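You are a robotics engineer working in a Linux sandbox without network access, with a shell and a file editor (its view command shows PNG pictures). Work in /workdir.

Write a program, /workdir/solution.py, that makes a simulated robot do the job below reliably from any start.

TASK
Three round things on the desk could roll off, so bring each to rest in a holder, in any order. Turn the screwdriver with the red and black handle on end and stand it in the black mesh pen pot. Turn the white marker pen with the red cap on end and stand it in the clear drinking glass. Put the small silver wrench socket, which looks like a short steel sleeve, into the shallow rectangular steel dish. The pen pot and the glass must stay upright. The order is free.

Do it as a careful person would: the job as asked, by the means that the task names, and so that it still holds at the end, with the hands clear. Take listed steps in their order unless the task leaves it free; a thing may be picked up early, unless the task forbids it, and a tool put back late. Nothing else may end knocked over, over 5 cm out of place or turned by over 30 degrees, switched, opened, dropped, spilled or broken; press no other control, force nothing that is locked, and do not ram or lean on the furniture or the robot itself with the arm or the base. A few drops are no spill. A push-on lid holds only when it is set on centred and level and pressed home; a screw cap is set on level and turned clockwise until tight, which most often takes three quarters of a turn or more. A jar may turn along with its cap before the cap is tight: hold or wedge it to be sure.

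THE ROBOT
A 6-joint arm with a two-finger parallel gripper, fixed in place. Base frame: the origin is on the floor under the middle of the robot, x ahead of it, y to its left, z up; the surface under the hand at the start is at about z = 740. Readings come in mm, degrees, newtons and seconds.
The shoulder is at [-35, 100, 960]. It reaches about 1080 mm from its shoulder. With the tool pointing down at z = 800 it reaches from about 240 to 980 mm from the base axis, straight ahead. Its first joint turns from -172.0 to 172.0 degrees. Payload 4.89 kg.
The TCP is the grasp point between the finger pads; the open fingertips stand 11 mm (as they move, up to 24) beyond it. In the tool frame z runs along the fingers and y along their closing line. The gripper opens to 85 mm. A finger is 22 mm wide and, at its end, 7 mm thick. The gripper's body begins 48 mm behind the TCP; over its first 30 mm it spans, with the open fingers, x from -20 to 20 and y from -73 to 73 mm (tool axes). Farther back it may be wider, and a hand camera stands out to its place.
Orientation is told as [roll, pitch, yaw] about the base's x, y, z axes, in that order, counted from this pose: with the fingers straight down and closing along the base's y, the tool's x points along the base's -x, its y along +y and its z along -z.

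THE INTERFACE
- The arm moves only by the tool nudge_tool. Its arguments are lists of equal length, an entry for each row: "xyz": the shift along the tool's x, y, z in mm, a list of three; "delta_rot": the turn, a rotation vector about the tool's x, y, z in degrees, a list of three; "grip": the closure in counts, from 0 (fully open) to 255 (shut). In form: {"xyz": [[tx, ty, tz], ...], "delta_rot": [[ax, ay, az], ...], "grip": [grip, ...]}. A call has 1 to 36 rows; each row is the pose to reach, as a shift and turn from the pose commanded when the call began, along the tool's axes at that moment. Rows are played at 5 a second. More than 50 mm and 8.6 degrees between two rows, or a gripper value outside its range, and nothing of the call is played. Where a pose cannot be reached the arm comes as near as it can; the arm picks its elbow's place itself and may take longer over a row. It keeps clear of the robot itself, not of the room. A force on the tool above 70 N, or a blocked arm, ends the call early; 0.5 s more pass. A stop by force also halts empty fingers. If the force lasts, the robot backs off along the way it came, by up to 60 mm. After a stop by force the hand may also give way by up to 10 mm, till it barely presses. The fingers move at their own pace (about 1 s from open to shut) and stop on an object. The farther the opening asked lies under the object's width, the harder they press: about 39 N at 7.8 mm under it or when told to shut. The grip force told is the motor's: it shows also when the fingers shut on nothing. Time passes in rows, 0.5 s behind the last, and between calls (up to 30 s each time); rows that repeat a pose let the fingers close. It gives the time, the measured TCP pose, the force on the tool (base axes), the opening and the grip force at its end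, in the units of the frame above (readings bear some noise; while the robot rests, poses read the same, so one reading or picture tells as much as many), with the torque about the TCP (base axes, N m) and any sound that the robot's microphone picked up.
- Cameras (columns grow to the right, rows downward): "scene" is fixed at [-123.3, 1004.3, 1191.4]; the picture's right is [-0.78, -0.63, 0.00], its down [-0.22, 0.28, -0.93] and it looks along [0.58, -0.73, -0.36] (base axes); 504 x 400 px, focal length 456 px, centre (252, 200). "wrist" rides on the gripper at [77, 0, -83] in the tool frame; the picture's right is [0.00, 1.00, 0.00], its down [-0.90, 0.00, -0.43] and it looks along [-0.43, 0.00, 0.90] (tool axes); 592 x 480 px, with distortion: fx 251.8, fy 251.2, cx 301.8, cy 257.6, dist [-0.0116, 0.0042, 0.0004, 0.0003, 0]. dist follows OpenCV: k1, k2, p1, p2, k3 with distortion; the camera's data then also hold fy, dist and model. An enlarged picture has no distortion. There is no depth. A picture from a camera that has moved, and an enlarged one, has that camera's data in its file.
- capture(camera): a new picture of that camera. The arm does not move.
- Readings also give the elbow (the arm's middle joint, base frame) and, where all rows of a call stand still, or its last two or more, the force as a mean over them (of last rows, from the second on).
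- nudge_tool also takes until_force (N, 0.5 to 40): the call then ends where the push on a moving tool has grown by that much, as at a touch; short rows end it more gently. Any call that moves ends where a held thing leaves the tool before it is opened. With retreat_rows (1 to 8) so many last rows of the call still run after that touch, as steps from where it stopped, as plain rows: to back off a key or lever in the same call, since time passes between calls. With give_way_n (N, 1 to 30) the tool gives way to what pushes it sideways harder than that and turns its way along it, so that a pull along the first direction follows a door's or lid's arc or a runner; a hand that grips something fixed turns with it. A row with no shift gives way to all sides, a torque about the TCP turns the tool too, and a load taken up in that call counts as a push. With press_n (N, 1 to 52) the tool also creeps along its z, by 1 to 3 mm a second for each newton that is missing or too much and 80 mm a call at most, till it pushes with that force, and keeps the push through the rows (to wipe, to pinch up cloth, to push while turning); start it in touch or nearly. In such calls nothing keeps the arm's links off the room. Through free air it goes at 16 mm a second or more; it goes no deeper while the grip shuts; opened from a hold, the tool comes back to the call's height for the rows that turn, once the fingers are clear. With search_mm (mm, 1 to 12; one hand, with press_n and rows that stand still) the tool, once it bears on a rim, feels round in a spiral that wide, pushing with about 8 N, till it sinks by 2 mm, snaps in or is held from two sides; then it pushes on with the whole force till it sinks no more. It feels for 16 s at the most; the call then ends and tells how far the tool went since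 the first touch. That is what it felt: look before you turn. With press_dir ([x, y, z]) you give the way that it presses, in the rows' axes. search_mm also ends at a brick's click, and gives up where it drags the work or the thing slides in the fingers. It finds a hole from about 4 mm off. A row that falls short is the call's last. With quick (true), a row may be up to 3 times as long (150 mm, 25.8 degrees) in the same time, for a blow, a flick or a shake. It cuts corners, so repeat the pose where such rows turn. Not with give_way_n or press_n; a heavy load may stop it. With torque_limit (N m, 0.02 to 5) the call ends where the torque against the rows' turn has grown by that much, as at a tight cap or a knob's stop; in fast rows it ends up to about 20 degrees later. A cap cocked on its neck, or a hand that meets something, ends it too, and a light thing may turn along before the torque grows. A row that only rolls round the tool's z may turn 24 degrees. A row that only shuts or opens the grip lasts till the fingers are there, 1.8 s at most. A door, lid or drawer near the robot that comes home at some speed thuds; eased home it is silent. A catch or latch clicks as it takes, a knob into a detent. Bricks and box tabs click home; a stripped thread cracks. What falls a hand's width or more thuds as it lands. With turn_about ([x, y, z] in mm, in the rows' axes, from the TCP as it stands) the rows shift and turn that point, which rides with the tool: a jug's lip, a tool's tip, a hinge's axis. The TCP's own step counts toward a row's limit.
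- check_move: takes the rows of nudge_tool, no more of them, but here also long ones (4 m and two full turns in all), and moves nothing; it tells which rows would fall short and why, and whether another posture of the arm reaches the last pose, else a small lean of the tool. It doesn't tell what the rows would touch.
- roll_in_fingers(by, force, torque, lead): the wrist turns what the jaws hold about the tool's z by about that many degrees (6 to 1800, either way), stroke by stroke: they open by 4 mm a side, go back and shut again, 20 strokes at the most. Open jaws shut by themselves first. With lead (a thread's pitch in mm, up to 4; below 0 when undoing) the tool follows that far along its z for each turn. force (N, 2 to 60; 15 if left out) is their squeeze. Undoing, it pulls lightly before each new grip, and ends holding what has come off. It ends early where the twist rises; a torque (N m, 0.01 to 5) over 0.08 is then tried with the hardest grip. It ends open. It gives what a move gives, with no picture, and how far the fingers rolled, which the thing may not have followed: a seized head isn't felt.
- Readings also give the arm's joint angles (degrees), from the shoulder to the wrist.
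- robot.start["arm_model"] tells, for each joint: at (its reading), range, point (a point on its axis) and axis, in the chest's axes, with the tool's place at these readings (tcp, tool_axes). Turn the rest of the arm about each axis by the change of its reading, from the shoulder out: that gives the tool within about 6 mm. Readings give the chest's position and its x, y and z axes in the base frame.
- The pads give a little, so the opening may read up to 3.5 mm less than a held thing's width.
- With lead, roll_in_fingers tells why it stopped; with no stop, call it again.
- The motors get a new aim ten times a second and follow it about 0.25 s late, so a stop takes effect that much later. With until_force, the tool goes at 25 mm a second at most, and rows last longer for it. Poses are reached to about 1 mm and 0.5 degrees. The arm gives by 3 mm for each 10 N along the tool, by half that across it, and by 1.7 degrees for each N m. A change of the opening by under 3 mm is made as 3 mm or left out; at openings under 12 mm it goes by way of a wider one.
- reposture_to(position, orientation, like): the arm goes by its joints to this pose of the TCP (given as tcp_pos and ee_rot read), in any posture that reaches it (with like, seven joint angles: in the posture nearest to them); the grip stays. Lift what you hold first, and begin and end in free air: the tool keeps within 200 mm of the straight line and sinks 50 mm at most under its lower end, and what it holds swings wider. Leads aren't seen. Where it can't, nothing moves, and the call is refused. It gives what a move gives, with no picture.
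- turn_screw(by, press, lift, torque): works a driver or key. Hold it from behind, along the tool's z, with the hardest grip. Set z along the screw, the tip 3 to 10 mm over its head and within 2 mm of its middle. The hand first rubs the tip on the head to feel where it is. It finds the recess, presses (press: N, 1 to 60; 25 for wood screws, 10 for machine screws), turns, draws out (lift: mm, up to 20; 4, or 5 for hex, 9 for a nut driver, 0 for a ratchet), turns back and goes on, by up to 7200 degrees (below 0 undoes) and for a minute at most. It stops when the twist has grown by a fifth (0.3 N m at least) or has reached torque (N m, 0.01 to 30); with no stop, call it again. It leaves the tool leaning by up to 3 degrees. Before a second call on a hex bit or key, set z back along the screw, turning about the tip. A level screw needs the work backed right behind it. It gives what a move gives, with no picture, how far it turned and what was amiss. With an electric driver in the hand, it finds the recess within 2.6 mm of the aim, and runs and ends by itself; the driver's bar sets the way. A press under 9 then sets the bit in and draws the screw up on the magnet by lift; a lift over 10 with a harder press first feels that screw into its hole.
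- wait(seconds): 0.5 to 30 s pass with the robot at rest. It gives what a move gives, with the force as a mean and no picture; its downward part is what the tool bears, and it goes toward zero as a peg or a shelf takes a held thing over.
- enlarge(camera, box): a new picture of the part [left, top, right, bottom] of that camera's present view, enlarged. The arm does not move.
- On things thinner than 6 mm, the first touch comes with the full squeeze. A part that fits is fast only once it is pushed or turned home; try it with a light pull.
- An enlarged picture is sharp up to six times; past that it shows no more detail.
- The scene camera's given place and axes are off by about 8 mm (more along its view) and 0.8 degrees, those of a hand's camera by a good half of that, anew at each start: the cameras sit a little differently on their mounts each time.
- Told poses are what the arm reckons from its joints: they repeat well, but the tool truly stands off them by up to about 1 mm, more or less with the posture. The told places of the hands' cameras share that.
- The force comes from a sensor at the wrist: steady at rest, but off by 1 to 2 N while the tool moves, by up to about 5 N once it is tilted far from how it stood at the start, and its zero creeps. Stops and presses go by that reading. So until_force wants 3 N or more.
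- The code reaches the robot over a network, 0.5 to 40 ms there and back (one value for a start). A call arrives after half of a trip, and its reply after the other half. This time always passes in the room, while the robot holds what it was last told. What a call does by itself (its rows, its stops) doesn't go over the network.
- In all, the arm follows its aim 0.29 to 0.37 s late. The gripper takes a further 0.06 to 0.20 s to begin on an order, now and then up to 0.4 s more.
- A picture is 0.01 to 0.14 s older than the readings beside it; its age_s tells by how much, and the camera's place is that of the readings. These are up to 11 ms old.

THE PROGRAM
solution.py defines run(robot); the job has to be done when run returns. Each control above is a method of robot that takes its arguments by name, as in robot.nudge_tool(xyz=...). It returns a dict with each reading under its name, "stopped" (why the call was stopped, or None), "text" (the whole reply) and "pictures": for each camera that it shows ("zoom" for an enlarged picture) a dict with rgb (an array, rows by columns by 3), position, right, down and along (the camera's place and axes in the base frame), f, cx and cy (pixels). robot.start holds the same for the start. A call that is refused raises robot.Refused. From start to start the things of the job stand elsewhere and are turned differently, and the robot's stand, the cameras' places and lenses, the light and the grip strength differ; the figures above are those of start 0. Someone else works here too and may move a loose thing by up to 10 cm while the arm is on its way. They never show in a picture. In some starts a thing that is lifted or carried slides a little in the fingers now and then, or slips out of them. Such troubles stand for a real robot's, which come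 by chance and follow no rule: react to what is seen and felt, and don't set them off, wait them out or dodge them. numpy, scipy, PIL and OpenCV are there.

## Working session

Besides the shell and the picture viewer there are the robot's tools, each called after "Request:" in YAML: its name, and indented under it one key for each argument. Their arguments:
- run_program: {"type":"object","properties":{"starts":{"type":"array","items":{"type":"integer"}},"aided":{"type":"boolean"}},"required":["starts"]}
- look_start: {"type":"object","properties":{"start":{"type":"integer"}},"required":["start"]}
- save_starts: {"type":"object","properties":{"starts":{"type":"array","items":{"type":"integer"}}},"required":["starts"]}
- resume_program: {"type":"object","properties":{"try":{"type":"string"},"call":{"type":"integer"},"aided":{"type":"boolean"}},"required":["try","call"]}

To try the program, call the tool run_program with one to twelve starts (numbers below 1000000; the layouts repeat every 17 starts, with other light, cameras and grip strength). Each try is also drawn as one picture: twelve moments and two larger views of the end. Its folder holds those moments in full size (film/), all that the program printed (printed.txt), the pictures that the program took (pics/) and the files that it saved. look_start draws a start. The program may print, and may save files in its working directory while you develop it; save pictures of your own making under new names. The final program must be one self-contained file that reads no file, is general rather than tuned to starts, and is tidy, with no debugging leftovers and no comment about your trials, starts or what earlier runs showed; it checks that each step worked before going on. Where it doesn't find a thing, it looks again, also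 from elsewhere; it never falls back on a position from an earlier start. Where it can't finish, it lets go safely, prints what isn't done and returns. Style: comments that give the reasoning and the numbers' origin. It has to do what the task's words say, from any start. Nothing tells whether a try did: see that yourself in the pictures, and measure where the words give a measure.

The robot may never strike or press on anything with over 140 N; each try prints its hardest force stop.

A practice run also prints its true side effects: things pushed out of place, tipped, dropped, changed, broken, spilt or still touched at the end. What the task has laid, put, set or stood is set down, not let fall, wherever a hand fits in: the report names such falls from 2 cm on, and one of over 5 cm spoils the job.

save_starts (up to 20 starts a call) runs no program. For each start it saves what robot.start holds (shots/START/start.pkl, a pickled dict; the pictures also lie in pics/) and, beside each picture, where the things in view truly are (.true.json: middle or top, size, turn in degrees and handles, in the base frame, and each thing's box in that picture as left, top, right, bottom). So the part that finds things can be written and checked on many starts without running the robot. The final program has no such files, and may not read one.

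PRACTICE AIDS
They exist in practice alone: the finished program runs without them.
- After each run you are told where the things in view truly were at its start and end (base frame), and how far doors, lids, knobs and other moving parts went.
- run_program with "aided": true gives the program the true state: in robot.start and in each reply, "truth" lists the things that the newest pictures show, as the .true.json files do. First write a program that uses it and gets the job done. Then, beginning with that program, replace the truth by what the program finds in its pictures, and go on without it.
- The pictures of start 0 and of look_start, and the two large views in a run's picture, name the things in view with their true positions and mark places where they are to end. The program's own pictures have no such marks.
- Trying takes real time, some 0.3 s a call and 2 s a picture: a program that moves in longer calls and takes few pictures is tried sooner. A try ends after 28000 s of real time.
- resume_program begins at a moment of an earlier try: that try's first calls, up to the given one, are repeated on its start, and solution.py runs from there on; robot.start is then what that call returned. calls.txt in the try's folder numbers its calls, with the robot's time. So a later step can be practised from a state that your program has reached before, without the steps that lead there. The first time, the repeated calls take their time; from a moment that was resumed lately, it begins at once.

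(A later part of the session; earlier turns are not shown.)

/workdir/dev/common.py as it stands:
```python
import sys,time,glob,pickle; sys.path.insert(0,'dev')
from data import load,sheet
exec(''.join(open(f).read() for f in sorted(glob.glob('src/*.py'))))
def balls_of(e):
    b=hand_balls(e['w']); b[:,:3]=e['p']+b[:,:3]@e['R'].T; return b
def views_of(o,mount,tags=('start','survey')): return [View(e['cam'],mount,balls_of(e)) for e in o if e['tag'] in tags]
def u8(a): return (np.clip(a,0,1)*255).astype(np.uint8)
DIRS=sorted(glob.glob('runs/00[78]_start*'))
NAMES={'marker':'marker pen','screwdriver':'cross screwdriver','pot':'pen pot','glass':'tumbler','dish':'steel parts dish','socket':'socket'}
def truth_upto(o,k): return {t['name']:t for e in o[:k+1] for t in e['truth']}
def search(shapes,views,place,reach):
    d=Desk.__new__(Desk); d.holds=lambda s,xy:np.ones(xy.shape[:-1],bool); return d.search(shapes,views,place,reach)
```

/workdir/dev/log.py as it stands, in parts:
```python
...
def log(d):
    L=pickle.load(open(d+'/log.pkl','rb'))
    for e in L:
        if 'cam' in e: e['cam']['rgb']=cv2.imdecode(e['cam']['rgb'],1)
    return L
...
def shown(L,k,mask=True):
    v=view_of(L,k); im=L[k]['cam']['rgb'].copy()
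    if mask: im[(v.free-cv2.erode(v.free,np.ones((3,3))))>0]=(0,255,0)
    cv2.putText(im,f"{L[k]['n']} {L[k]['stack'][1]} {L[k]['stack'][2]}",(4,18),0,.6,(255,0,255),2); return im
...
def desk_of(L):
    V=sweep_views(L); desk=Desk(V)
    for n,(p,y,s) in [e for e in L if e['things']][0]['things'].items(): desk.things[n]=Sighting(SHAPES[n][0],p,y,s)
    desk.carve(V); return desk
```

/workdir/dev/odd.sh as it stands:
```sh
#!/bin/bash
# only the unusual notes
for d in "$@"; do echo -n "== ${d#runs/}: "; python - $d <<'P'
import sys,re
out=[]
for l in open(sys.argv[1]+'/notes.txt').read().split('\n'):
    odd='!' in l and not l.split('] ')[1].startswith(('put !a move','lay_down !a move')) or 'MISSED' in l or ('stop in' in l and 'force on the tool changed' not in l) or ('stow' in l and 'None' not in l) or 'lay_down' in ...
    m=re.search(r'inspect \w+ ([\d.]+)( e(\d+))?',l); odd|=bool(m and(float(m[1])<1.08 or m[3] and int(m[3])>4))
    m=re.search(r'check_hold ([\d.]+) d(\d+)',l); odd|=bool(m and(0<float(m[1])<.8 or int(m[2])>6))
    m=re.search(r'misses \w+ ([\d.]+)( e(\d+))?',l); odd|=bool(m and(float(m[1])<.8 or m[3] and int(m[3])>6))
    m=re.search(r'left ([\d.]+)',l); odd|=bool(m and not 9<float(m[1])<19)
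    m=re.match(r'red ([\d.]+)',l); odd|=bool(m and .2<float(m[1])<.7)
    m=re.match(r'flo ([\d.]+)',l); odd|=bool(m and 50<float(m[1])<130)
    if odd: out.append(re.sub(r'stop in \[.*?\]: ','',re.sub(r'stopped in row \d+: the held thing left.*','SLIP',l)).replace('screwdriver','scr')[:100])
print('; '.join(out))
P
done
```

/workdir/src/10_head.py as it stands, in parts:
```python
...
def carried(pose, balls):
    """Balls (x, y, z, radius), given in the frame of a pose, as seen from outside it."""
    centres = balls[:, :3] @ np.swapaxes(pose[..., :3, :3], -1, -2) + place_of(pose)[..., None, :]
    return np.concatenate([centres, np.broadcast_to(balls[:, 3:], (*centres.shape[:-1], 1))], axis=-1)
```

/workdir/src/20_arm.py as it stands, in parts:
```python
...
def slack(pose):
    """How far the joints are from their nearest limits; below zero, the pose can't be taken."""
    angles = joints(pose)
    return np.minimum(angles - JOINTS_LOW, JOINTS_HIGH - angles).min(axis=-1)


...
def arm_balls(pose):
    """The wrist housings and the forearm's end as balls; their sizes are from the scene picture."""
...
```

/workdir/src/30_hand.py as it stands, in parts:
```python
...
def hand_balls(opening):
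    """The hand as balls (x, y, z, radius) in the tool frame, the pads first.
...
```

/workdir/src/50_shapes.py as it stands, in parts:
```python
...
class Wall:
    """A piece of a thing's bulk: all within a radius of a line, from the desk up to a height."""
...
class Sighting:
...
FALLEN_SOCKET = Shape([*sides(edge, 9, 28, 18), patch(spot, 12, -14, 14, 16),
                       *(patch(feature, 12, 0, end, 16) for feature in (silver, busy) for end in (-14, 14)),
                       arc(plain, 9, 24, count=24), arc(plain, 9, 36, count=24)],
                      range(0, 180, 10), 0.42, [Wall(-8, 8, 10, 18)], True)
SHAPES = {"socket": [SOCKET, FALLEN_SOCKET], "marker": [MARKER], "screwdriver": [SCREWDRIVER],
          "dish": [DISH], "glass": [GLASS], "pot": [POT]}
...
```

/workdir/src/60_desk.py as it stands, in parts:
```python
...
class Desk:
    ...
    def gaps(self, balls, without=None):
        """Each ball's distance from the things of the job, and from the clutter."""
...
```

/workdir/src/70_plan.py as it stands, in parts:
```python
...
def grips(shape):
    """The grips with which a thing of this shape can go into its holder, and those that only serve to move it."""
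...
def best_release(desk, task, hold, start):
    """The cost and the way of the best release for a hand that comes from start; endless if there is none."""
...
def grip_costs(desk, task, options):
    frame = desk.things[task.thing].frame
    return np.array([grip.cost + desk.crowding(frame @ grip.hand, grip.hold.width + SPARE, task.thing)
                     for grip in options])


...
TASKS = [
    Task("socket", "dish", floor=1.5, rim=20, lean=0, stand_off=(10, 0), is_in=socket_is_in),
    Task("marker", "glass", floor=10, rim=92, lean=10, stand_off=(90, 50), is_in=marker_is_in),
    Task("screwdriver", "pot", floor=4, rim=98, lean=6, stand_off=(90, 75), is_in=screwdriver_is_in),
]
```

Request:
run_program:
  starts: [113,114,115,116,117,118,119,120,121,122,123,124]
  aided: false

```text
start 113: the program ran to its end; ended at 322 s after 193 calls; force stops 0; side effects: none; picture: runs/019_start113/film.png
truly, at the start (base frame, mm): cross screwdriver middle [841.0, 267.0, 755.0], turned -61.0 degrees; pen pot middle [687.0, 235.0, 789.0], turned -160.0 degrees; tumbler middle [421.0, 563.0, 786.0], turned 65.0 degrees; socket middle [720.0, 123.0, 754.0], turned -13.0 degrees; steel parts dish middle [858.0, -27.0, 750.0], turned 42.0 degrees
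truly, at the end (base frame, mm): cross screwdriver middle [708.0, 222.0, 841.0], turned -28.0 degrees; pen pot middle [686.0, 236.0, 789.0], turned -160.0 degrees; marker pen middle [432.0, 565.0, 812.0], turned 3.0 degrees; tumbler middle [421.0, 563.0, 786.0], turned 65.0 degrees; socket middle [859.0, -26.0, 757.0], turned -12.0 degrees; steel parts dish middle [858.0, -27.0, 750.0], turned 42.0 degrees; checker step key middle [919.0, 300.0, 759.0], slid to -0.0 (shut 0.0, open 2.0); cell checker middle [912.0, 332.0, 749.0], turned -45.0 degrees; elevator stick middle [834.0, 484.0, 810.0], turned to 0.0 degrees (shut 0.0, open 26.0); aileron gimbal middle [834.0, 484.0, 777.0], turned to 0.0 degrees (shut 0.0, open 26.0); radio transmitter middle [802.0, 519.0, 768.0], turned -45.0 degrees; throttle stick middle [757.0, 541.0, 806.0], turned to -26.0 degrees (shut -26.0, open 26.0); motor hold switch middle [880.0, 504.0, 804.0], turned to 18.0 degrees (shut -18.0, open 18.0); rudder gimbal middle [767.0, 551.0, 777.0], turned to 0.0 degrees (shut 0.0, open 26.0); checker lead middle [989.0, 353.0, 743.0]
truly, parts that move: checker step key slides from 0 (shut) to 2 (open) mm: -0 at the start, -0 to -0 on the way, -0 at the end; elevator stick turns from 0 (shut) to 26 (open) degrees: 0 at the start, 0 to 0 on the way, 0 at the end; throttle stick turns from -26 (shut) to 26 (open) degrees: -26 at the start, -26 to -26 on the way, -26 at the end; aileron gimbal turns from 0 (shut) to 26 (open) degrees: 0 at the start, 0 to 0 on the way, 0 at the end; rudder gimbal turns from 0 (shut) to 26 (open) degrees: 0 at the start, 0 to 0 on the way, 0 at the end; motor hold switch turns from -18 (shut) to 18 (open) degrees: 18 at the start, 18 to 18 on the way, 18 at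 the end; transmitter power switch slides from 0 (shut) to 10 (open) mm: 0 at the start, 0 to 0 on the way, 0 at the end; kitchen scale tare button slides from 0 (shut) to 2 (open) mm: -0 at the start, -0 to -0 on the way, -0 at the end

start 114: the program ran to its end; ended at 270 s after 157 calls; force stops 0; side effects: none; picture: runs/019_start114/film.png
truly, at the start (base frame, mm): cross screwdriver middle [892.0, 135.0, 755.0], turned -133.0 degrees; pen pot middle [577.0, 383.0, 789.0], turned 168.0 degrees; marker pen middle [349.0, 469.0, 749.0], turned 140.0 degrees; tumbler middle [359.0, 704.0, 786.0], turned -10.0 degrees; socket middle [809.0, 264.0, 754.0], turned 42.0 degrees; steel parts dish middle [662.0, 206.0, 750.0], turned 146.0 degrees
truly, at the end (base frame, mm): cross screwdriver middle [575.0, 389.0, 845.0], turned 96.0 degrees; pen pot middle [577.0, 383.0, 789.0], turned 168.0 degrees; marker pen middle [359.0, 724.0, 817.0], turned 90.0 degrees; tumbler middle [359.0, 704.0, 786.0], turned -10.0 degrees; socket middle [662.0, 205.0, 757.0], turned 34.0 degrees; steel parts dish middle [662.0, 206.0, 750.0], turned 147.0 degrees; transmitter power switch middle [733.0, 528.0, 790.0], slid to 0.0 (shut 0.0, open 10.0); throttle stick middle [722.0, 576.0, 806.0], turned to -26.0 degrees (shut -26.0, open 26.0); elevator stick middle [798.0, 520.0, 810.0], turned to 0.0 degrees (shut 0.0, open 26.0); radio transmitter middle [766.0, 554.0, 768.0], turned -45.0 degrees; kitchen scale tare button middle [561.0, 611.0, 759.0], slid to -0.0 (shut 0.0, open 2.0); aileron gimbal middle [798.0, 520.0, 777.0], turned to 0.0 degrees (shut 0.0, open 26.0); rudder gimbal middle [732.0, 586.0, 777.0], turned to 0.0 degrees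 (shut 0.0, open 26.0); motor hold switch middle [844.0, 539.0, 804.0], turned to 18.0 degrees (shut -18.0, open 18.0); checker step key middle [884.0, 335.0, 759.0], slid to -0.0 (shut 0.0, open 2.0); cell checker middle [877.0, 368.0, 749.0], turned -45.0 degrees
truly, parts that move: elevator stick turns from 0 (shut) to 26 (open) degrees: 0 at the start, 0 to 0 on the way, 0 at the end; aileron gimbal turns from 0 (shut) to 26 (open) degrees: 0 at the start, 0 to 0 on the way, 0 at the end; throttle stick turns from -26 (shut) to 26 (open) degrees: -26 at the start, -26 to -26 on the way, -26 at the end; rudder gimbal turns from 0 (shut) to 26 (open) degrees: 0 at the start, 0 to 0 on the way, 0 at the end; kitchen scale tare button slides from 0 (shut) to 2 (open) mm: -0 at the start, -0 to -0 on the way, -0 at the end; checker step key slides from 0 (shut) to 2 (open) mm: -0 at the start, -0 to -0 on the way, -0 at the end; motor hold switch turns from -18 (shut) to 18 (open) degrees: 18 at the start, 18 to 18 on the way, 18 at the end; steel box latch turns from 0 (shut) to 110 (open) degrees: -0 at the start, -0 to -0 on the way, -0 at the end

start 115: the program ran to its end; ended at 323 s after 183 calls; force stops 0; side effects: none; picture: runs/019_start115/film.png
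truly, at the start (base frame, mm): cross screwdriver middle [712.0, 158.0, 755.0], turned 142.0 degrees; pen pot middle [517.0, 366.0, 789.0], turned 127.0 degrees; marker pen middle [340.0, 735.0, 749.0], turned 168.0 degrees; tumbler middle [446.0, 568.0, 786.0], turned -113.0 degrees; socket middle [722.0, 356.0, 754.0], turned 35.0 degrees; steel parts dish middle [954.0, 179.0, 750.0], turned 28.0 degrees; kitchen scale tare button middle [597.0, 647.0, 759.0], slid to -0.0 (shut 0.0, open 2.0); throttle stick middle [757.0, 612.0, 806.0], turned to -26.0 degrees (shut -26.0, open 26.0); transmitter power switch middle [768.0, 564.0, 790.0], slid to 0.0 (shut 0.0, open 10.0); kitchen scale middle [618.0, 746.0, 749.0], turned -45.0 degrees
truly, at the end (base frame, mm): cross screwdriver middle [522.0, 359.0, 845.0], turned -43.0 degrees; pen pot middle [517.0, 366.0, 789.0], turned 127.0 degrees; marker pen middle [426.0, 573.0, 817.0], turned 165.0 degrees; tumbler middle [446.0, 568.0, 786.0], turned -113.0 degrees; socket middle [953.0, 179.0, 757.0], turned 6.0 degrees; steel parts dish middle [954.0, 179.0, 750.0], turned 28.0 degrees; kitchen scale tare button middle [597.0, 647.0, 759.0], slid to -0.0 (shut 0.0, open 2.0); transmitter power switch middle [768.0, 564.0, 790.0], slid to 0.0 (shut 0.0, open 10.0); throttle stick middle [757.0, 612.0, 806.0], turned to -26.0 degrees (shut -26.0, open 26.0); radio transmitter middle [801.0, 590.0, 768.0], turned -45.0 degrees; elevator stick middle [833.0, 555.0, 810.0], turned to 0.0 degrees (shut 0.0, open 26.0); rudder gimbal middle [767.0, 622.0, 777.0], turned to 0.0 degrees (shut 0.0, open 26.0)
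truly, parts that move: kitchen scale tare button slides from 0 (shut) to 2 (open) mm: -0 at the start, -0 to -0 on the way, -0 at the end; throttle stick turns from -26 (shut) to 26 (open) degrees: -26 at the start, -26 to -26 on the way, -26 at the end; transmitter power switch slides from 0 (shut) to 10 (open) mm: 0 at the start, 0 to 0 on the way, 0 at the end; elevator stick turns from 0 (shut) to 26 (open) degrees: 0 at the start, 0 to 0 on the way, 0 at the end; aileron gimbal turns from 0 (shut) to 26 (open) degrees: 0 at the start, 0 to 0 on the way, 0 at the end; motor hold switch turns from -18 (shut) to 18 (open) degrees: 18 at the start, 18 to 18 on the way, 18 at the end; rudder gimbal turns from 0 (shut) to 26 (open) degrees: 0 at the start, 0 to 0 on the way, 0 at the end; checker step key slides from 0 (shut) to 2 (open) mm: -0 at the start, -0 to -0 on the way, -0 at the end

start 116: the program ran to its end; ended at 279 s after 159 calls; force stops 0; side effects: none; picture: runs/019_start116/film.png
truly, at the start (base frame, mm): cross screwdriver middle [813.0, 242.0, 755.0], turned -13.0 degrees; pen pot middle [496.0, 328.0, 789.0], turned 113.0 degrees; marker pen middle [314.0, 531.0, 749.0], turned 33.0 degrees; tumbler middle [492.0, 545.0, 786.0], turned 3.0 degrees; socket middle [636.0, 458.0, 754.0], turned -20.0 degrees; steel parts dish middle [869.0, 38.0, 750.0], turned 28.0 degrees
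truly, at the end (base frame, mm): cross screwdriver middle [499.0, 323.0, 845.0], turned -51.0 degrees; pen pot middle [496.0, 328.0, 789.0], turned 113.0 degrees; marker pen middle [512.0, 543.0, 817.0], turned 4.0 degrees; tumbler middle [492.0, 545.0, 786.0], turned 3.0 degrees; socket middle [869.0, 37.0, 757.0], turned -71.0 degrees; steel parts dish middle [869.0, 38.0, 750.0], turned 28.0 degrees; kitchen scale tare button middle [597.0, 576.0, 759.0], slid to -0.0 (shut 0.0, open 2.0); transmitter power switch middle [768.0, 493.0, 790.0], slid to 0.0 (shut 0.0, open 10.0); throttle stick middle [757.0, 541.0, 806.0], turned to -26.0 degrees (shut -26.0, open 26.0); radio transmitter middle [801.0, 519.0, 768.0], turned -45.0 degrees; rudder gimbal middle [767.0, 551.0, 777.0], turned to 0.0 degrees (shut 0.0, open 26.0); elevator stick middle [833.0, 485.0, 810.0], turned to 0.0 degrees (shut 0.0, open 26.0)
truly, parts that move: elevator stick turns from 0 (shut) to 26 (open) degrees: 0 at the start, 0 to 0 on the way, 0 at the end; throttle stick turns from -26 (shut) to 26 (open) degrees: -26 at the start, -26 to -26 on the way, -26 at the end; aileron gimbal turns from 0 (shut) to 26 (open) degrees: 0 at the start, 0 to 0 on the way, 0 at the end; rudder gimbal turns from 0 (shut) to 26 (open) degrees: 0 at the start, 0 to 0 on the way, 0 at the end; transmitter power switch slides from 0 (shut) to 10 (open) mm: 0 at the start, 0 to 0 on the way, 0 at the end; checker step key slides from 0 (shut) to 2 (open) mm: -0 at the start, -0 to -0 on the way, -0 at the end; motor hold switch turns from -18 (shut) to 18 (open) degrees: 18 at the start, 18 to 18 on the way, 18 at the end; steel box latch turns from 0 (shut) to 110 (open) degrees: -0 at the start, -0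 to -0 on the way, -0 at the end

start 117: the program ran to its end; ended at 278 s after 163 calls; force stops 0; side effects: none; picture: runs/019_start117/film.png
truly, at the start (base frame, mm): cross screwdriver middle [729.0, 425.0, 755.0], turned -54.0 degrees; pen pot middle [578.0, 382.0, 789.0], turned 131.0 degrees; marker pen middle [339.0, 559.0, 749.0], turned 117.0 degrees; tumbler middle [367.0, 680.0, 786.0], turned -141.0 degrees; socket middle [720.0, 297.0, 754.0], turned -18.0 degrees; steel parts dish middle [945.0, 143.0, 750.0], turned -43.0 degrees
truly, at the end (base frame, mm): cross screwdriver middle [575.0, 390.0, 845.0], turned 104.0 degrees; pen pot middle [578.0, 382.0, 789.0], turned 131.0 degrees; marker pen middle [377.0, 674.0, 812.0], turned 144.0 degrees; tumbler middle [367.0, 680.0, 786.0], turned -141.0 degrees; socket middle [945.0, 144.0, 757.0], turned -28.0 degrees; steel parts dish middle [945.0, 143.0, 750.0], turned -43.0 degrees; transmitter power switch middle [768.0, 564.0, 790.0], slid to 0.0 (shut 0.0, open 10.0); throttle stick middle [757.0, 612.0, 806.0], turned to -26.0 degrees (shut -26.0, open 26.0); elevator stick middle [833.0, 555.0, 810.0], turned to 0.0 degrees (shut 0.0, open 26.0); radio transmitter middle [801.0, 590.0, 768.0], turned -45.0 degrees; aileron gimbal middle [833.0, 555.0, 777.0], turned to 0.0 degrees (shut 0.0, open 26.0); rudder gimbal middle [767.0, 622.0, 777.0], turned to 0.0 degrees (shut 0.0, open 26.0); checker step key middle [919.0, 371.0, 759.0], slid to -0.0 (shut 0.0, open 2.0); cell checker middle [912.0, 403.0, 749.0], turned -45.0 degrees; motor hold switch middle [880.0, 575.0, 804.0], turned to 18.0 degrees (shut -18.0, open 18.0)
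truly, parts that move: elevator stick turns from 0 (shut) to 26 (open) degrees: 0 at the start, 0 to 0 on the way, 0 at the end; throttle stick turns from -26 (shut) to 26 (open) degrees: -26 at the start, -26 to -26 on the way, -26 at the end; aileron gimbal turns from 0 (shut) to 26 (open) degrees: 0 at the start, 0 to 0 on the way, 0 at the end; rudder gimbal turns from 0 (shut) to 26 (open) degrees: 0 at the start, 0 to 0 on the way, 0 at the end; checker step key slides from 0 (shut) to 2 (open) mm: -0 at the start, -0 to -0 on the way, -0 at the end; kitchen scale tare button slides from 0 (shut) to 2 (open) mm: -0 at the start, -0 to -0 on the way, -0 at the end; transmitter power switch slides from 0 (shut) to 10 (open) mm: 0 at the start, 0 to 0 on the way, 0 at the end; motor hold switch turns from -18 (shut) to 18 (open) degrees: 18 at the start, 18 to 18 on the way, 18 at the end

start 118: the program ran to its end; ended at 291 s after 166 calls; force stops 0; side effects: none; picture: runs/019_start118/film.png
truly, at the start (base frame, mm): cross screwdriver middle [762.0, 395.0, 755.0], turned -41.0 degrees; pen pot middle [631.0, 276.0, 789.0], turned -89.0 degrees; marker pen middle [303.0, 704.0, 749.0], turned -154.0 degrees; tumbler middle [319.0, 576.0, 786.0], turned -133.0 degrees; socket middle [897.0, 221.0, 754.0], turned -43.0 degrees; steel parts dish middle [925.0, 102.0, 750.0], turned -65.0 degrees
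truly, at the end (base frame, mm): cross screwdriver middle [628.0, 282.0, 845.0], turned 85.0 degrees; pen pot middle [631.0, 276.0, 789.0], turned -88.0 degrees; marker pen middle [299.0, 580.0, 817.0], turned 175.0 degrees; tumbler middle [319.0, 576.0, 786.0], turned -133.0 degrees; socket middle [924.0, 102.0, 757.0], turned -81.0 degrees; steel parts dish middle [925.0, 102.0, 750.0], turned -65.0 degrees; transmitter power switch middle [804.0, 528.0, 790.0], slid to 0.0 (shut 0.0, open 10.0); elevator stick middle [869.0, 520.0, 810.0], turned to 0.0 degrees (shut 0.0, open 26.0); checker step key middle [955.0, 335.0, 759.0], slid to -0.0 (shut 0.0, open 2.0); throttle stick middle [793.0, 576.0, 806.0], turned to -26.0 degrees (shut -26.0, open 26.0); radio transmitter middle [837.0, 554.0, 768.0], turned -45.0 degrees; cell checker middle [948.0, 368.0, 749.0], turned -45.0 degrees; aileron gimbal middle [869.0, 520.0, 777.0], turned to 0.0 degrees (shut 0.0, open 26.0)
truly, parts that move: elevator stick turns from 0 (shut) to 26 (open) degrees: 0 at the start, 0 to 0 on the way, 0 at the end; throttle stick turns from -26 (shut) to 26 (open) degrees: -26 at the start, -26 to -26 on the way, -26 at the end; aileron gimbal turns from 0 (shut) to 26 (open) degrees: 0 at the start, 0 to 0 on the way, 0 at the end; rudder gimbal turns from 0 (shut) to 26 (open) degrees: 0 at the start, 0 to 0 on the way, 0 at the end; transmitter power switch slides from 0 (shut) to 10 (open) mm: 0 at the start, 0 to 0 on the way, 0 at the end; checker step key slides from 0 (shut) to 2 (open) mm: -0 at the start, -0 to -0 on the way, -0 at the end; motor hold switch turns from -18 (shut) to 18 (open) degrees: 18 at the start, 18 to 18 on the way, 18 at the end; kitchen scale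 tare button slides from 0 (shut) to 2 (open) mm: -0 at the start, -0 to -0 on the way, -0 at the end

start 119: the program ran to its end; ended at 272 s after 156 calls; force stops 0; side effects: none; picture: runs/019_start119/film.png
truly, at the start (base frame, mm): cross screwdriver middle [842.0, 315.0, 755.0], turned -23.0 degrees; pen pot middle [553.0, 386.0, 789.0], turned -15.0 degrees; marker pen middle [298.0, 610.0, 749.0], turned 143.0 degrees; tumbler middle [470.0, 472.0, 786.0], turned -144.0 degrees; socket middle [794.0, 193.0, 754.0], turned -18.0 degrees; steel parts dish middle [964.0, 168.0, 750.0], turned -150.0 degrees; kitchen scale tare button middle [597.0, 646.0, 759.0], slid to -0.0 (shut 0.0, open 2.0)
truly, at the end (base frame, mm): cross screwdriver middle [541.0, 405.0, 845.0], turned 120.0 degrees; pen pot middle [553.0, 386.0, 789.0], turned -15.0 degrees; marker pen middle [477.0, 461.0, 811.0], turned 110.0 degrees; tumbler middle [470.0, 472.0, 786.0], turned -144.0 degrees; socket middle [963.0, 168.0, 757.0], turned -20.0 degrees; steel parts dish middle [964.0, 168.0, 750.0], turned -150.0 degrees; kitchen scale tare button middle [597.0, 646.0, 759.0], slid to -0.0 (shut 0.0, open 2.0); transmitter power switch middle [769.0, 564.0, 790.0], slid to 0.0 (shut 0.0, open 10.0); throttle stick middle [757.0, 612.0, 806.0], turned to -26.0 degrees (shut -26.0, open 26.0); radio transmitter middle [802.0, 589.0, 768.0], turned -45.0 degrees; elevator stick middle [834.0, 555.0, 810.0], turned to 0.0 degrees (shut 0.0, open 26.0); rudder gimbal middle [767.0, 622.0, 777.0], turned to 0.0 degrees (shut 0.0, open 26.0); aileron gimbal middle [834.0, 555.0, 777.0], turned to 0.0 degrees (shut 0.0, open 26.0); kitchen scale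 middle [619.0, 746.0, 749.0], turned -45.0 degrees
truly, parts that move: kitchen scale tare button slides from 0 (shut) to 2 (open) mm: -0 at the start, -0 to -0 on the way, -0 at the end; elevator stick turns from 0 (shut) to 26 (open) degrees: 0 at the start, 0 to 0 on the way, 0 at the end; throttle stick turns from -26 (shut) to 26 (open) degrees: -26 at the start, -26 to -26 on the way, -26 at the end; aileron gimbal turns from 0 (shut) to 26 (open) degrees: 0 at the start, 0 to 0 on the way, 0 at the end; rudder gimbal turns from 0 (shut) to 26 (open) degrees: 0 at the start, 0 to 0 on the way, 0 at the end; checker step key slides from 0 (shut) to 2 (open) mm: -0 at the start, -0 to -0 on the way, -0 at the end; transmitter power switch slides from 0 (shut) to 10 (open) mm: 0 at the start, 0 to 0 on the way, 0 at the end; motor hold switch turns from -18 (shut) to 18 (open) degrees: 18 at the start, 18 to 18 on the way, 18 at the end

start 120: the program ran to its end; ended at 421 s after 294 calls; force stops 0; side effects: none; picture: runs/019_start120/film.png
truly, at the start (base frame, mm): cross screwdriver middle [902.0, 250.0, 755.0], turned -49.0 degrees; pen pot middle [569.0, 333.0, 789.0], turned 21.0 degrees; marker pen middle [419.0, 628.0, 749.0], turned 64.0 degrees; tumbler middle [482.0, 491.0, 786.0], turned 48.0 degrees; socket middle [651.0, 488.0, 754.0], turned -116.0 degrees; steel parts dish middle [857.0, 143.0, 750.0], turned -12.0 degrees
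truly, at the end (base frame, mm): cross screwdriver middle [570.0, 327.0, 845.0], turned -46.0 degrees; pen pot middle [569.0, 333.0, 789.0], turned 21.0 degrees; marker pen middle [483.0, 468.0, 818.0], turned -83.0 degrees; tumbler middle [482.0, 491.0, 786.0], turned 48.0 degrees; socket middle [636.0, 510.0, 748.0], turned 32.0 degrees; steel parts dish middle [857.0, 143.0, 750.0], turned -12.0 degrees; transmitter power switch middle [769.0, 564.0, 790.0], slid to 0.0 (shut 0.0, open 10.0); throttle stick middle [757.0, 612.0, 806.0], turned to -26.0 degrees (shut -26.0, open 26.0); elevator stick middle [834.0, 555.0, 810.0], turned to 0.0 degrees (shut 0.0, open 26.0); radio transmitter middle [802.0, 589.0, 768.0], turned -45.0 degrees; aileron gimbal middle [834.0, 555.0, 777.0], turned to 0.0 degrees (shut 0.0, open 26.0); checker step key middle [919.0, 371.0, 759.0], slid to -0.0 (shut 0.0, open 2.0)
truly, parts that move: checker step key slides from 0 (shut) to 2 (open) mm: -0 at the start, -0 to -0 on the way, -0 at the end; elevator stick turns from 0 (shut) to 26 (open) degrees: 0 at the start, 0 to 0 on the way, 0 at the end; throttle stick turns from -26 (shut) to 26 (open) degrees: -26 at the start, -26 to -26 on the way, -26 at the end; aileron gimbal turns from 0 (shut) to 26 (open) degrees: 0 at the start, 0 to 0 on the way, 0 at the end; rudder gimbal turns from 0 (shut) to 26 (open) degrees: 0 at the start, 0 to 0 on the way, 0 at the end; kitchen scale tare button slides from 0 (shut) to 2 (open) mm: -0 at the start, -0 to -0 on the way, -0 at the end; transmitter power switch slides from 0 (shut) to 10 (open) mm: 0 at the start, 0 to 0 on the way, 0 at the end; motor hold switch turns from -18 (shut) to 18 (open) degrees: 18 at the start, 18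 to 18 on the way, 18 at the end
Not done: the socket is not in the dish (the hand has no room or reach to take the socket).

start 121: the program ran to its end; ended at 295 s after 178 calls; force stops 0; side effects: none; picture: runs/019_start121/film.png
truly, at the start (base frame, mm): cross screwdriver middle [785.0, 247.0, 755.0], turned -69.0 degrees; pen pot middle [499.0, 472.0, 789.0], turned 99.0 degrees; marker pen middle [132.0, 764.0, 749.0], turned -136.0 degrees; tumbler middle [303.0, 566.0, 786.0], turned -38.0 degrees; socket middle [561.0, 406.0, 754.0], turned -10.0 degrees; steel parts dish middle [629.0, 339.0, 750.0], turned -119.0 degrees; kitchen scale tare button middle [526.0, 646.0, 759.0], slid to -0.0 (shut 0.0, open 2.0)
truly, at the end (base frame, mm): cross screwdriver middle [492.0, 479.0, 845.0], turned 106.0 degrees; pen pot middle [499.0, 472.0, 789.0], turned 99.0 degrees; marker pen middle [283.0, 569.0, 816.0], turned 170.0 degrees; tumbler middle [303.0, 566.0, 786.0], turned -38.0 degrees; socket middle [628.0, 336.0, 757.0], turned -12.0 degrees; steel parts dish middle [629.0, 339.0, 750.0], turned -119.0 degrees; transmitter power switch middle [698.0, 564.0, 790.0], slid to 0.0 (shut 0.0, open 10.0); throttle stick middle [687.0, 612.0, 806.0], turned to -26.0 degrees (shut -26.0, open 26.0); kitchen scale tare button middle [526.0, 646.0, 759.0], slid to -0.0 (shut 0.0, open 2.0); elevator stick middle [763.0, 555.0, 810.0], turned to 0.0 degrees (shut 0.0, open 26.0); radio transmitter middle [731.0, 589.0, 768.0], turned -45.0 degrees; rudder gimbal middle [697.0, 622.0, 777.0], turned to 0.0 degrees (shut 0.0, open 26.0); aileron gimbal middle [763.0, 555.0, 777.0], turned to 0.0 degrees (shut 0.0, open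 26.0); motor hold switch middle [809.0, 574.0, 804.0], turned to 18.0 degrees (shut -18.0, open 18.0); kitchen scale middle [548.0, 746.0, 749.0], turned -45.0 degrees; cell checker middle [841.0, 403.0, 749.0], turned -45.0 degrees
truly, parts that move: kitchen scale tare button slides from 0 (shut) to 2 (open) mm: -0 at the start, -0 to -0 on the way, -0 at the end; checker step key slides from 0 (shut) to 2 (open) mm: -0 at the start, -0 to -0 on the way, -0 at the end; elevator stick turns from 0 (shut) to 26 (open) degrees: 0 at the start, 0 to 0 on the way, 0 at the end; aileron gimbal turns from 0 (shut) to 26 (open) degrees: 0 at the start, 0 to 0 on the way, 0 at the end; throttle stick turns from -26 (shut) to 26 (open) degrees: -26 at the start, -26 to -26 on the way, -26 at the end; motor hold switch turns from -18 (shut) to 18 (open) degrees: 18 at the start, 18 to 18 on the way, 18 at the end; rudder gimbal turns from 0 (shut) to 26 (open) degrees: 0 at the start, 0 to 0 on the way, 0 at the end; steel box latch turns from 0 (shut) to 110 (open) degrees: -0 at the start, -0 to -0 on the way, -0 at the end

start 122: the program ran to its end; ended at 302 s after 172 calls; force stops 0; side effects: none; picture: runs/019_start122/film.png
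truly, at the start (base frame, mm): cross screwdriver middle [557.0, 283.0, 755.0], turned -136.0 degrees; pen pot middle [514.0, 419.0, 789.0], turned -56.0 degrees; marker pen middle [252.0, 645.0, 749.0], turned 104.0 degrees; tumbler middle [394.0, 578.0, 786.0], turned -10.0 degrees; socket middle [387.0, 328.0, 754.0], turned 40.0 degrees; steel parts dish middle [761.0, 95.0, 750.0], turned 145.0 degrees; transmitter power switch middle [698.0, 493.0, 790.0], slid to 0.0 (shut 0.0, open 10.0); elevator stick middle [763.0, 484.0, 810.0], turned to 0.0 degrees (shut 0.0, open 26.0)
truly, at the end (base frame, mm): cross screwdriver middle [510.0, 428.0, 845.0], turned 98.0 degrees; pen pot middle [514.0, 419.0, 789.0], turned -56.0 degrees; marker pen middle [406.0, 579.0, 812.0], turned 20.0 degrees; tumbler middle [394.0, 578.0, 786.0], turned -10.0 degrees; socket middle [762.0, 93.0, 757.0], turned 9.0 degrees; steel parts dish middle [761.0, 95.0, 750.0], turned 145.0 degrees; transmitter power switch middle [698.0, 493.0, 790.0], slid to 0.0 (shut 0.0, open 10.0); throttle stick middle [687.0, 541.0, 806.0], turned to -26.0 degrees (shut -26.0, open 26.0); kitchen scale tare button middle [526.0, 576.0, 759.0], slid to -0.0 (shut 0.0, open 2.0); elevator stick middle [763.0, 484.0, 810.0], turned to 0.0 degrees (shut 0.0, open 26.0); radio transmitter middle [731.0, 519.0, 768.0], turned -45.0 degrees; rudder gimbal middle [697.0, 551.0, 777.0], turned to 0.0 degrees (shut 0.0, open 26.0); aileron gimbal middle [763.0, 484.0, 777.0], turned to 0.0 degrees (shut 0.0, open 26.0); motor hold switch middle [809.0, 504.0, 804.0], turned to 18.0 degrees (shut -18.0, open 18.0); kitchen scale middle [548.0, 675.0, 749.0], turned -45.0 degrees; steel box latch middle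 [717.0, 689.0, 817.0], turned to -0.0 degrees (shut 0.0, open 110.0)
truly, parts that move: transmitter power switch slides from 0 (shut) to 10 (open) mm: 0 at the start, 0 to 0 on the way, 0 at the end; elevator stick turns from 0 (shut) to 26 (open) degrees: 0 at the start, 0 to 0 on the way, 0 at the end; checker step key slides from 0 (shut) to 2 (open) mm: -0 at the start, -0 to -0 on the way, -0 at the end; aileron gimbal turns from 0 (shut) to 26 (open) degrees: 0 at the start, 0 to 0 on the way, 0 at the end; throttle stick turns from -26 (shut) to 26 (open) degrees: -26 at the start, -26 to -26 on the way, -26 at the end; rudder gimbal turns from 0 (shut) to 26 (open) degrees: 0 at the start, 0 to 0 on the way, 0 at the end; kitchen scale tare button slides from 0 (shut) to 2 (open) mm: -0 at the start, -0 to -0 on the way, -0 at the end; motor hold switch turns from -18 (shut) to 18 (open) degrees: 18 at the start, 18 to 18 on the way, 18 at the end

start 123: the program ran to its end; ended at 315 s after 179 calls; force stops 0; side effects: none; picture: runs/019_start123/film.png
truly, at the start (base frame, mm): cross screwdriver middle [877.0, 143.0, 755.0], turned 154.0 degrees; pen pot middle [409.0, 388.0, 789.0], turned -142.0 degrees; marker pen middle [309.0, 581.0, 749.0], turned 152.0 degrees; tumbler middle [510.0, 293.0, 786.0], turned 106.0 degrees; socket middle [635.0, 320.0, 754.0], turned -132.0 degrees; steel parts dish middle [749.0, 46.0, 750.0], turned 67.0 degrees
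truly, at the end (base frame, mm): cross screwdriver middle [405.0, 395.0, 845.0], turned 96.0 degrees; pen pot middle [409.0, 388.0, 789.0], turned -142.0 degrees; marker pen middle [508.0, 281.0, 812.0], turned 82.0 degrees; tumbler middle [510.0, 293.0, 786.0], turned 106.0 degrees; socket middle [749.0, 46.0, 757.0], turned -175.0 degrees; steel parts dish middle [749.0, 46.0, 750.0], turned 67.0 degrees; kitchen scale tare button middle [561.0, 540.0, 759.0], slid to -0.0 (shut 0.0, open 2.0); throttle stick middle [722.0, 506.0, 806.0], turned to -26.0 degrees (shut -26.0, open 26.0); transmitter power switch middle [733.0, 458.0, 790.0], slid to 0.0 (shut 0.0, open 10.0); kitchen scale middle [583.0, 640.0, 749.0], turned -45.0 degrees; rudder gimbal middle [732.0, 516.0, 777.0], turned to 0.0 degrees (shut 0.0, open 26.0); radio transmitter middle [766.0, 484.0, 768.0], turned -45.0 degrees
truly, parts that move: checker step key slides from 0 (shut) to 2 (open) mm: -0 at the start, -0 to -0 on the way, -0 at the end; elevator stick turns from 0 (shut) to 26 (open) degrees: 0 at the start, 0 to 0 on the way, 0 at the end; throttle stick turns from -26 (shut) to 26 (open) degrees: -26 at the start, -26 to -26 on the way, -26 at the end; aileron gimbal turns from 0 (shut) to 26 (open) degrees: 0 at the start, 0 to 0 on the way, 0 at the end; rudder gimbal turns from 0 (shut) to 26 (open) degrees: 0 at the start, 0 to 0 on the way, 0 at the end; motor hold switch turns from -18 (shut) to 18 (open) degrees: 18 at the start, 18 to 18 on the way, 18 at the end; kitchen scale tare button slides from 0 (shut) to 2 (open) mm: -0 at the start, -0 to -0 on the way, -0 at the end; transmitter power switch slides from 0 (shut) to 10 (open) mm: 0 at the start, 0 to 0 on the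 way, 0 at the end

start 124: the program ran to its end; ended at 396 s after 227 calls; force stops 0; side effects: none; picture: runs/019_start124/film.png
truly, at the start (base frame, mm): cross screwdriver middle [619.0, 236.0, 755.0], turned -137.0 degrees; pen pot middle [582.0, 364.0, 789.0], turned 96.0 degrees; marker pen middle [277.0, 612.0, 749.0], turned 105.0 degrees; tumbler middle [385.0, 529.0, 786.0], turned -169.0 degrees; socket middle [513.0, 457.0, 754.0], turned -26.0 degrees; steel parts dish middle [695.0, 73.0, 750.0], turned 49.0 degrees
truly, at the end (base frame, mm): cross screwdriver middle [575.0, 343.0, 845.0], turned -102.0 degrees; pen pot middle [582.0, 364.0, 789.0], turned 96.0 degrees; marker pen middle [405.0, 529.0, 817.0], turned 10.0 degrees; tumbler middle [385.0, 529.0, 786.0], turned -169.0 degrees; socket middle [733.0, 79.0, 752.0], turned 143.0 degrees; steel parts dish middle [695.0, 73.0, 750.0], turned 49.0 degrees; transmitter power switch middle [698.0, 493.0, 790.0], slid to 0.0 (shut 0.0, open 10.0); throttle stick middle [687.0, 541.0, 806.0], turned to -26.0 degrees (shut -26.0, open 26.0); elevator stick middle [763.0, 484.0, 810.0], turned to 0.0 degrees (shut 0.0, open 26.0); radio transmitter middle [731.0, 519.0, 768.0], turned -45.0 degrees; aileron gimbal middle [763.0, 484.0, 777.0], turned to 0.0 degrees (shut 0.0, open 26.0); rudder gimbal middle [697.0, 551.0, 777.0], turned to 0.0 degrees (shut 0.0, open 26.0); motor hold switch middle [809.0, 504.0, 804.0], turned to 18.0 degrees (shut -18.0, open 18.0); checker step key middle [849.0, 300.0, 759.0], slid to -0.0 (shut 0.0, open 2.0); cell checker middle [841.0, 332.0, 749.0], turned -45.0 degrees; steel box latch middle [717.0, 689.0, 817.0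], turned to -0.0 degrees (shut 0.0, open 110.0)
truly, parts that move: elevator stick turns from 0 (shut) to 26 (open) degrees: 0 at the start, 0 to 0 on the way, 0 at the end; aileron gimbal turns from 0 (shut) to 26 (open) degrees: 0 at the start, 0 to 0 on the way, 0 at the end; throttle stick turns from -26 (shut) to 26 (open) degrees: -26 at the start, -26 to -26 on the way, -26 at the end; rudder gimbal turns from 0 (shut) to 26 (open) degrees: 0 at the start, 0 to 0 on the way, 0 at the end; transmitter power switch slides from 0 (shut) to 10 (open) mm: 0 at the start, 0 to 0 on the way, 0 at the end; checker step key slides from 0 (shut) to 2 (open) mm: -0 at the start, -0 to -0 on the way, -0 at the end; motor hold switch turns from -18 (shut) to 18 (open) degrees: 18 at the start, 18 to 18 on the way, 18 at the end; steel box latch turns from 0 (shut) to 110 (open) degrees: -0 at the start, -0 to -0 on the way, -0 at the end
```

```bash
cd /workdir && dev/odd.sh runs/019_*; cat runs/019_*/printed.txt
```

```text
== 019_start113: [82] check_hold !the marker slid in the fingers; [82] put !the marker slid in the fingers; [124] SLIP
== 019_start114: 
== 019_start115: [34] take !the socket was not where it had been; [103] check_hold !the marker slid in the fingers; [103] put !the marker slid in the fingers
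== 019_start116: 
== 019_start117: [122] check_hold !the scr slid in the fingers; [122] put !the scr slid in the fingers
== 019_start118: 
== 019_start119: flo 113.5
== 019_start120: [34] take !the socket was not where it had been; [67] put !the socket did not pass the rim of the dish; [75] put !the socket did not pass the rim of the dish; [83] put !the socket did not pass the rim of the dish; [91] put !the socket did not pass the rim of the dish; [99] put !the socket did not pass the rim of the dish; [107] put !the socket did not pass the rim of the dish; [115] put !the socket did not pass the rim of the dish; [123] put !the socket did not pass the rim of the dish; [131] put !the socket did not pass the rim of the dish; [139] put !the socket did not pass the rim of the dish; [147] put !the socket did not pass the rim of the dish; [149] stopped in row 10: the force on the tool changed by as much as was asked; the commanded po; [150] lay_down ; [152] stow the socket did not pass the rim of the dish; [260] SLIP; [282] take !the hand has no room or reach to take the socket; [282] stow the hand has no room or reach to take the socket
== 019_start121: [75] take !the marker was not where it had been; [140] misses pot 1.01 MISSED; [140] put !the pot was not where it had been
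== 019_start122: [44] inspect socket 0.88
== 019_start123: [34] take !the socket was not where it had been
== 019_start124: [42] SLIP; [73] SLIP; [98] take !the glass was not where it had been; [157] SLIP
Not done: the socket is not in the dish (the hand has no room or reach to take the socket).
```

```bash
cd /workdir; sed -n 1,22p runs/019_start120/notes.txt | cut -c1-150; cat > dev/f1.py <<'E'
exec(open('dev/log.py').read())
L=log('runs/019_start120')
for e in L[50:70]:
    r=e['reading']
    if 'tcp_pos' in r and e['call']!='capture' and e['call']!='enlarge': print(e['n'],e['stack'][1:4],np.round(r['tcp_pos']),np.round(r['ee_rot']),np.round(r['wrist_force'],1),round(r['grip_width'],1),np.round(r.get('joint_angles',r.get('joint angles',[0]))),(r.get('stopped') or '')[:40])
ks=[k for k in range(44,72) if L[k]['call']=='capture'][-6:]
ims=[cv2.resize(shown(L,k,False),(444,360)) for k in ks]
cv2.imwrite('dev/out.png',np.vstack([np.hstack(ims[:3]),np.hstack(ims[3:])])[...,::-1])
E
python dev/f1.py
```

```text
[26] inspect dish 1.34
[32] inspect socket 1.25
[34] take !the socket was not where it had been
[40] inspect dish 1.35
[52] inspect socket 1.27
[55] misses socket 1.31
[56] misses glass unseen
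[60] take w17.3
[62] check_hold 0.00 d0
[63] misses dish 1.14
[65] check_hold 0.00 d0
[66] misses dish 1.11
[67] stop in ['new', 'put']: stopped in row 8: the force on the tool changed by as much as was asked; the commanded pos
[67] put !the socket did not pass the rim of the dish
[70] check_hold 0.00 d0
[71] misses dish 1.14
[73] check_hold 0.00 d0
[74] misses dish 1.13
[75] stop in ['new', 'put']: stopped in row 8: the force on the tool changed by as much as was asked; the commanded pos
[75] put !the socket did not pass the rim of the dish
[78] check_hold 0.00 d0
[79] misses dish 1.18
53 ['follow', 'travel', 'take'] [602. 569. 810.] [-0. -0. 80.] [-0.3  0.1  0.3] 85.3 [ 37.  50.   0.  67. 118.  90. -44.] 
57 ['set_opening', 'take(pot)', 'new'] [602. 569. 811.] [-0. -0. 80.] [-0.2  0.   0.2] 40.1 [ 36.  50.   0.  68. 118.  90. -44.] 
58 ['feel', 'new', 'take(pot)'] [602. 568. 772.] [-0. -0. 81.] [0.1 0.3 0. ] 40.1 [ 36.  53.   0.  69. 122.  90. -44.] 
59 ['set_opening', 'take(pot)', 'new'] [602. 569. 772.] [-0. -0. 81.] [-0.4  0.3  0.4] 18.7 [ 36.  53.   0.  69. 122.  90. -44.] 
60 ['follow', 'go', 'take(pot)'] [602. 568. 787.] [ 0.  0. 80.] [-0.2  0.  -0.1] 17.3 [ 37.  52.   0.  68. 120.  90. -44.] 
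61 ['follow', 'travel', 'put'] [862. 151. 815.] [ 0.  0. 70.] [-0.3  0.4 -0.3] 16.7 [  1.  54.   0.  59. 112.  90. -69.] 
64 ['follow', 'go', 'put'] [857. 141. 814.] [ 0. -0. 70.] [ 0.1  0.3 -0.8] 16.7 [  0.  53.   0.  61. 114.  90. -70.] 
67 ['feel', 'new', 'put'] [857. 141. 791.] [ 0. -0. 70.] [-0.1  0.1  0.3] 16.7 [  0.  55.   0.  62. 116.  90. -69.] stopped in row 8: the force on the tool 
68 ['free_hand', 'stow', 'new'] [857. 141. 791.] [ 0. -0. 70.] [0.3 0.3 0. ] 16.7 [  0.  55.   0.  62. 116.  90. -69.] 
69 ['follow', 'travel', 'put'] [859. 150. 816.] [-0.  0. 70.] [-0.5 -0.1 -0.7] 16.7 [  1.  54.   0.  60. 113.  90. -69.] 
```

View /workdir/dev/out.png

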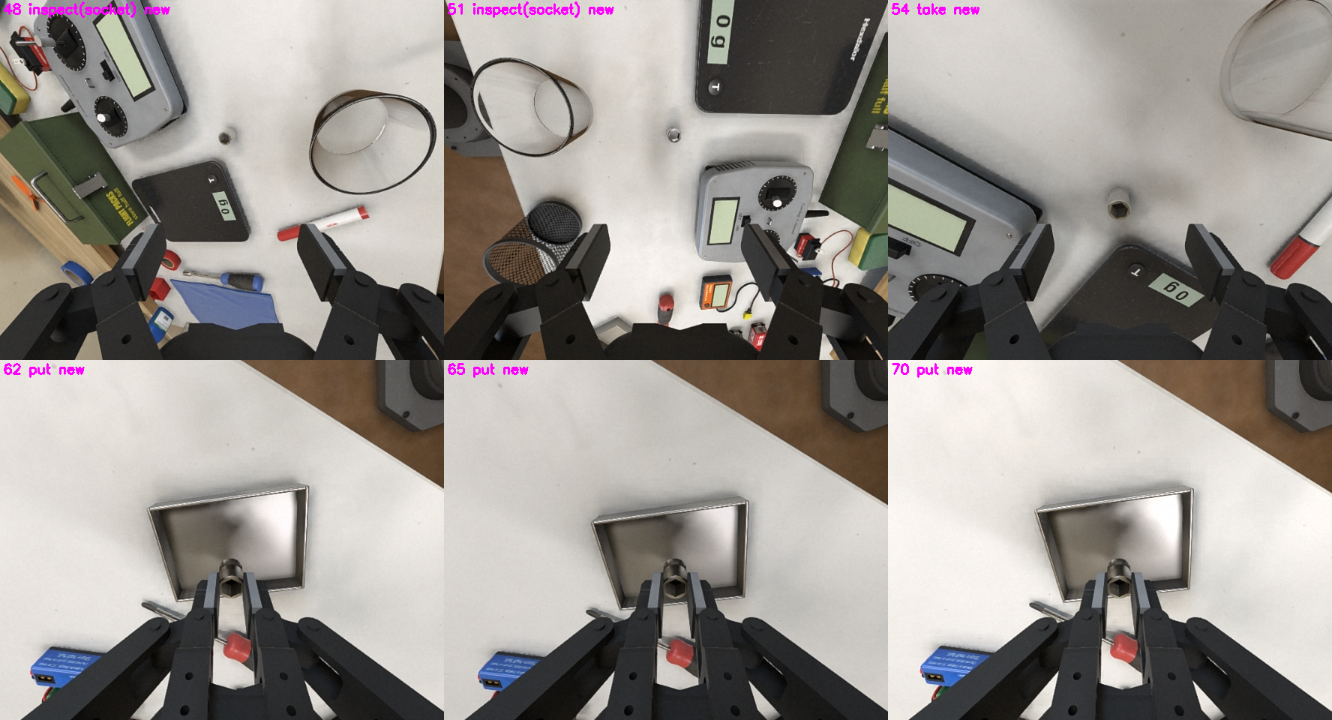

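```bash
cd /workdir && tail -22 runs/019_start120/notes.txt | cut -c1-130; cat > dev/f2.py <<'E'
exec(open('dev/log.py').read())
L=log('runs/019_start120'); desk=desk_of(L)
e=L[282]; print({n:(np.round(p[:2]),round(y),round(s,2)) for n,(p,y,s) in e['things'].items()})
for n,(p,y,s) in e['things'].items(): desk.things[n]=Sighting(SHAPES[n][-1],p,y,s)
desk.filled={'glass':[Wall(0,0,52,150)],'pot':[Wall(0,0,87,213)]}
opts=grips(FALLEN_SOCKET)[0]; print(np.round(grip_costs(desk,TASKS[0],opts),1))
fr=desk.things['socket'].frame
print([round(float(slack(fr@g.hand))) for g in opts])
for g in opts[6:7]+opts[19:20]:
    balls=np.concatenate([carried(fr@g.hand,hand_balls(40)),arm_balls(fr@g.hand)]); k=desk.gaps(balls,'socket')[0]; print(k.min(),k.argmin(),len(balls),balls[k.argmin()], best_release(desk,TASKS[0],g.hold,fr@g.hand))
ks=[k for k in range(255,283) if L[k]['call']=='capture'][-2:]
ims=[cv2.resize(shown(L,k,False),(592,480)) for k in ks]
cv2.imwrite('dev/out.png',np.hstack(ims)[...,::-1])
E
python dev/f2.py
```

```text
[239] stow None
[245] inspect dish 1.32
flo 9.75
flo 1.5
[251] inspect socket 1.25
[254] misses socket 1.28
[255] misses glass 1.75
[259] take w18.4
[260] stop in ['travel', 'put']: stopped in row 5: the held thing left the tool; the commanded pose is now the measured one
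[260] put !a move ended early (stopped in row 5: the held thing left the tool; the commanded pose is now the measured one)
[270] inspect dish 1.37
flo 0.0
flo 3.75
[282] inspect socket 1.34
[282] take !the hand has no room or reach to take the socket
[282] stow the hand has no room or reach to take the socket
[288] inspect glass 1.41
red 1.0
[288] stow None
[294] inspect pot 1.32
red 1.0
[294] stow None
{'dish': (array([857., 141.]), 167, np.float64(1.37)), 'glass': (array([482., 488.]), -1, np.float64(1.38)), 'pot': (array([566., 332.]), 1, np.float64(1.33)), 'socket': (array([635., 507.]), 125, np.float64(1.34))}
[inf inf inf inf inf inf inf inf inf inf inf inf inf inf inf inf inf inf
 inf inf inf inf inf inf inf inf]
[7, 16, 25, 35, 45, 55, 59, 55, 45, 36, 27, 18, 11, 11, 18, 27, 36, 45, 55, 59, 55, 45, 35, 25, 16, 7]
-7.78125 70 72 [ 584.08981988  398.05404749 1007.21875      62.        ] (np.float64(1.2225790039323967), np.int64(18))
-7.78125 70 72 [ 584.08981988  398.05404749 1007.21875      62.        ] (np.float64(1.173278540399606), np.int64(54))
```

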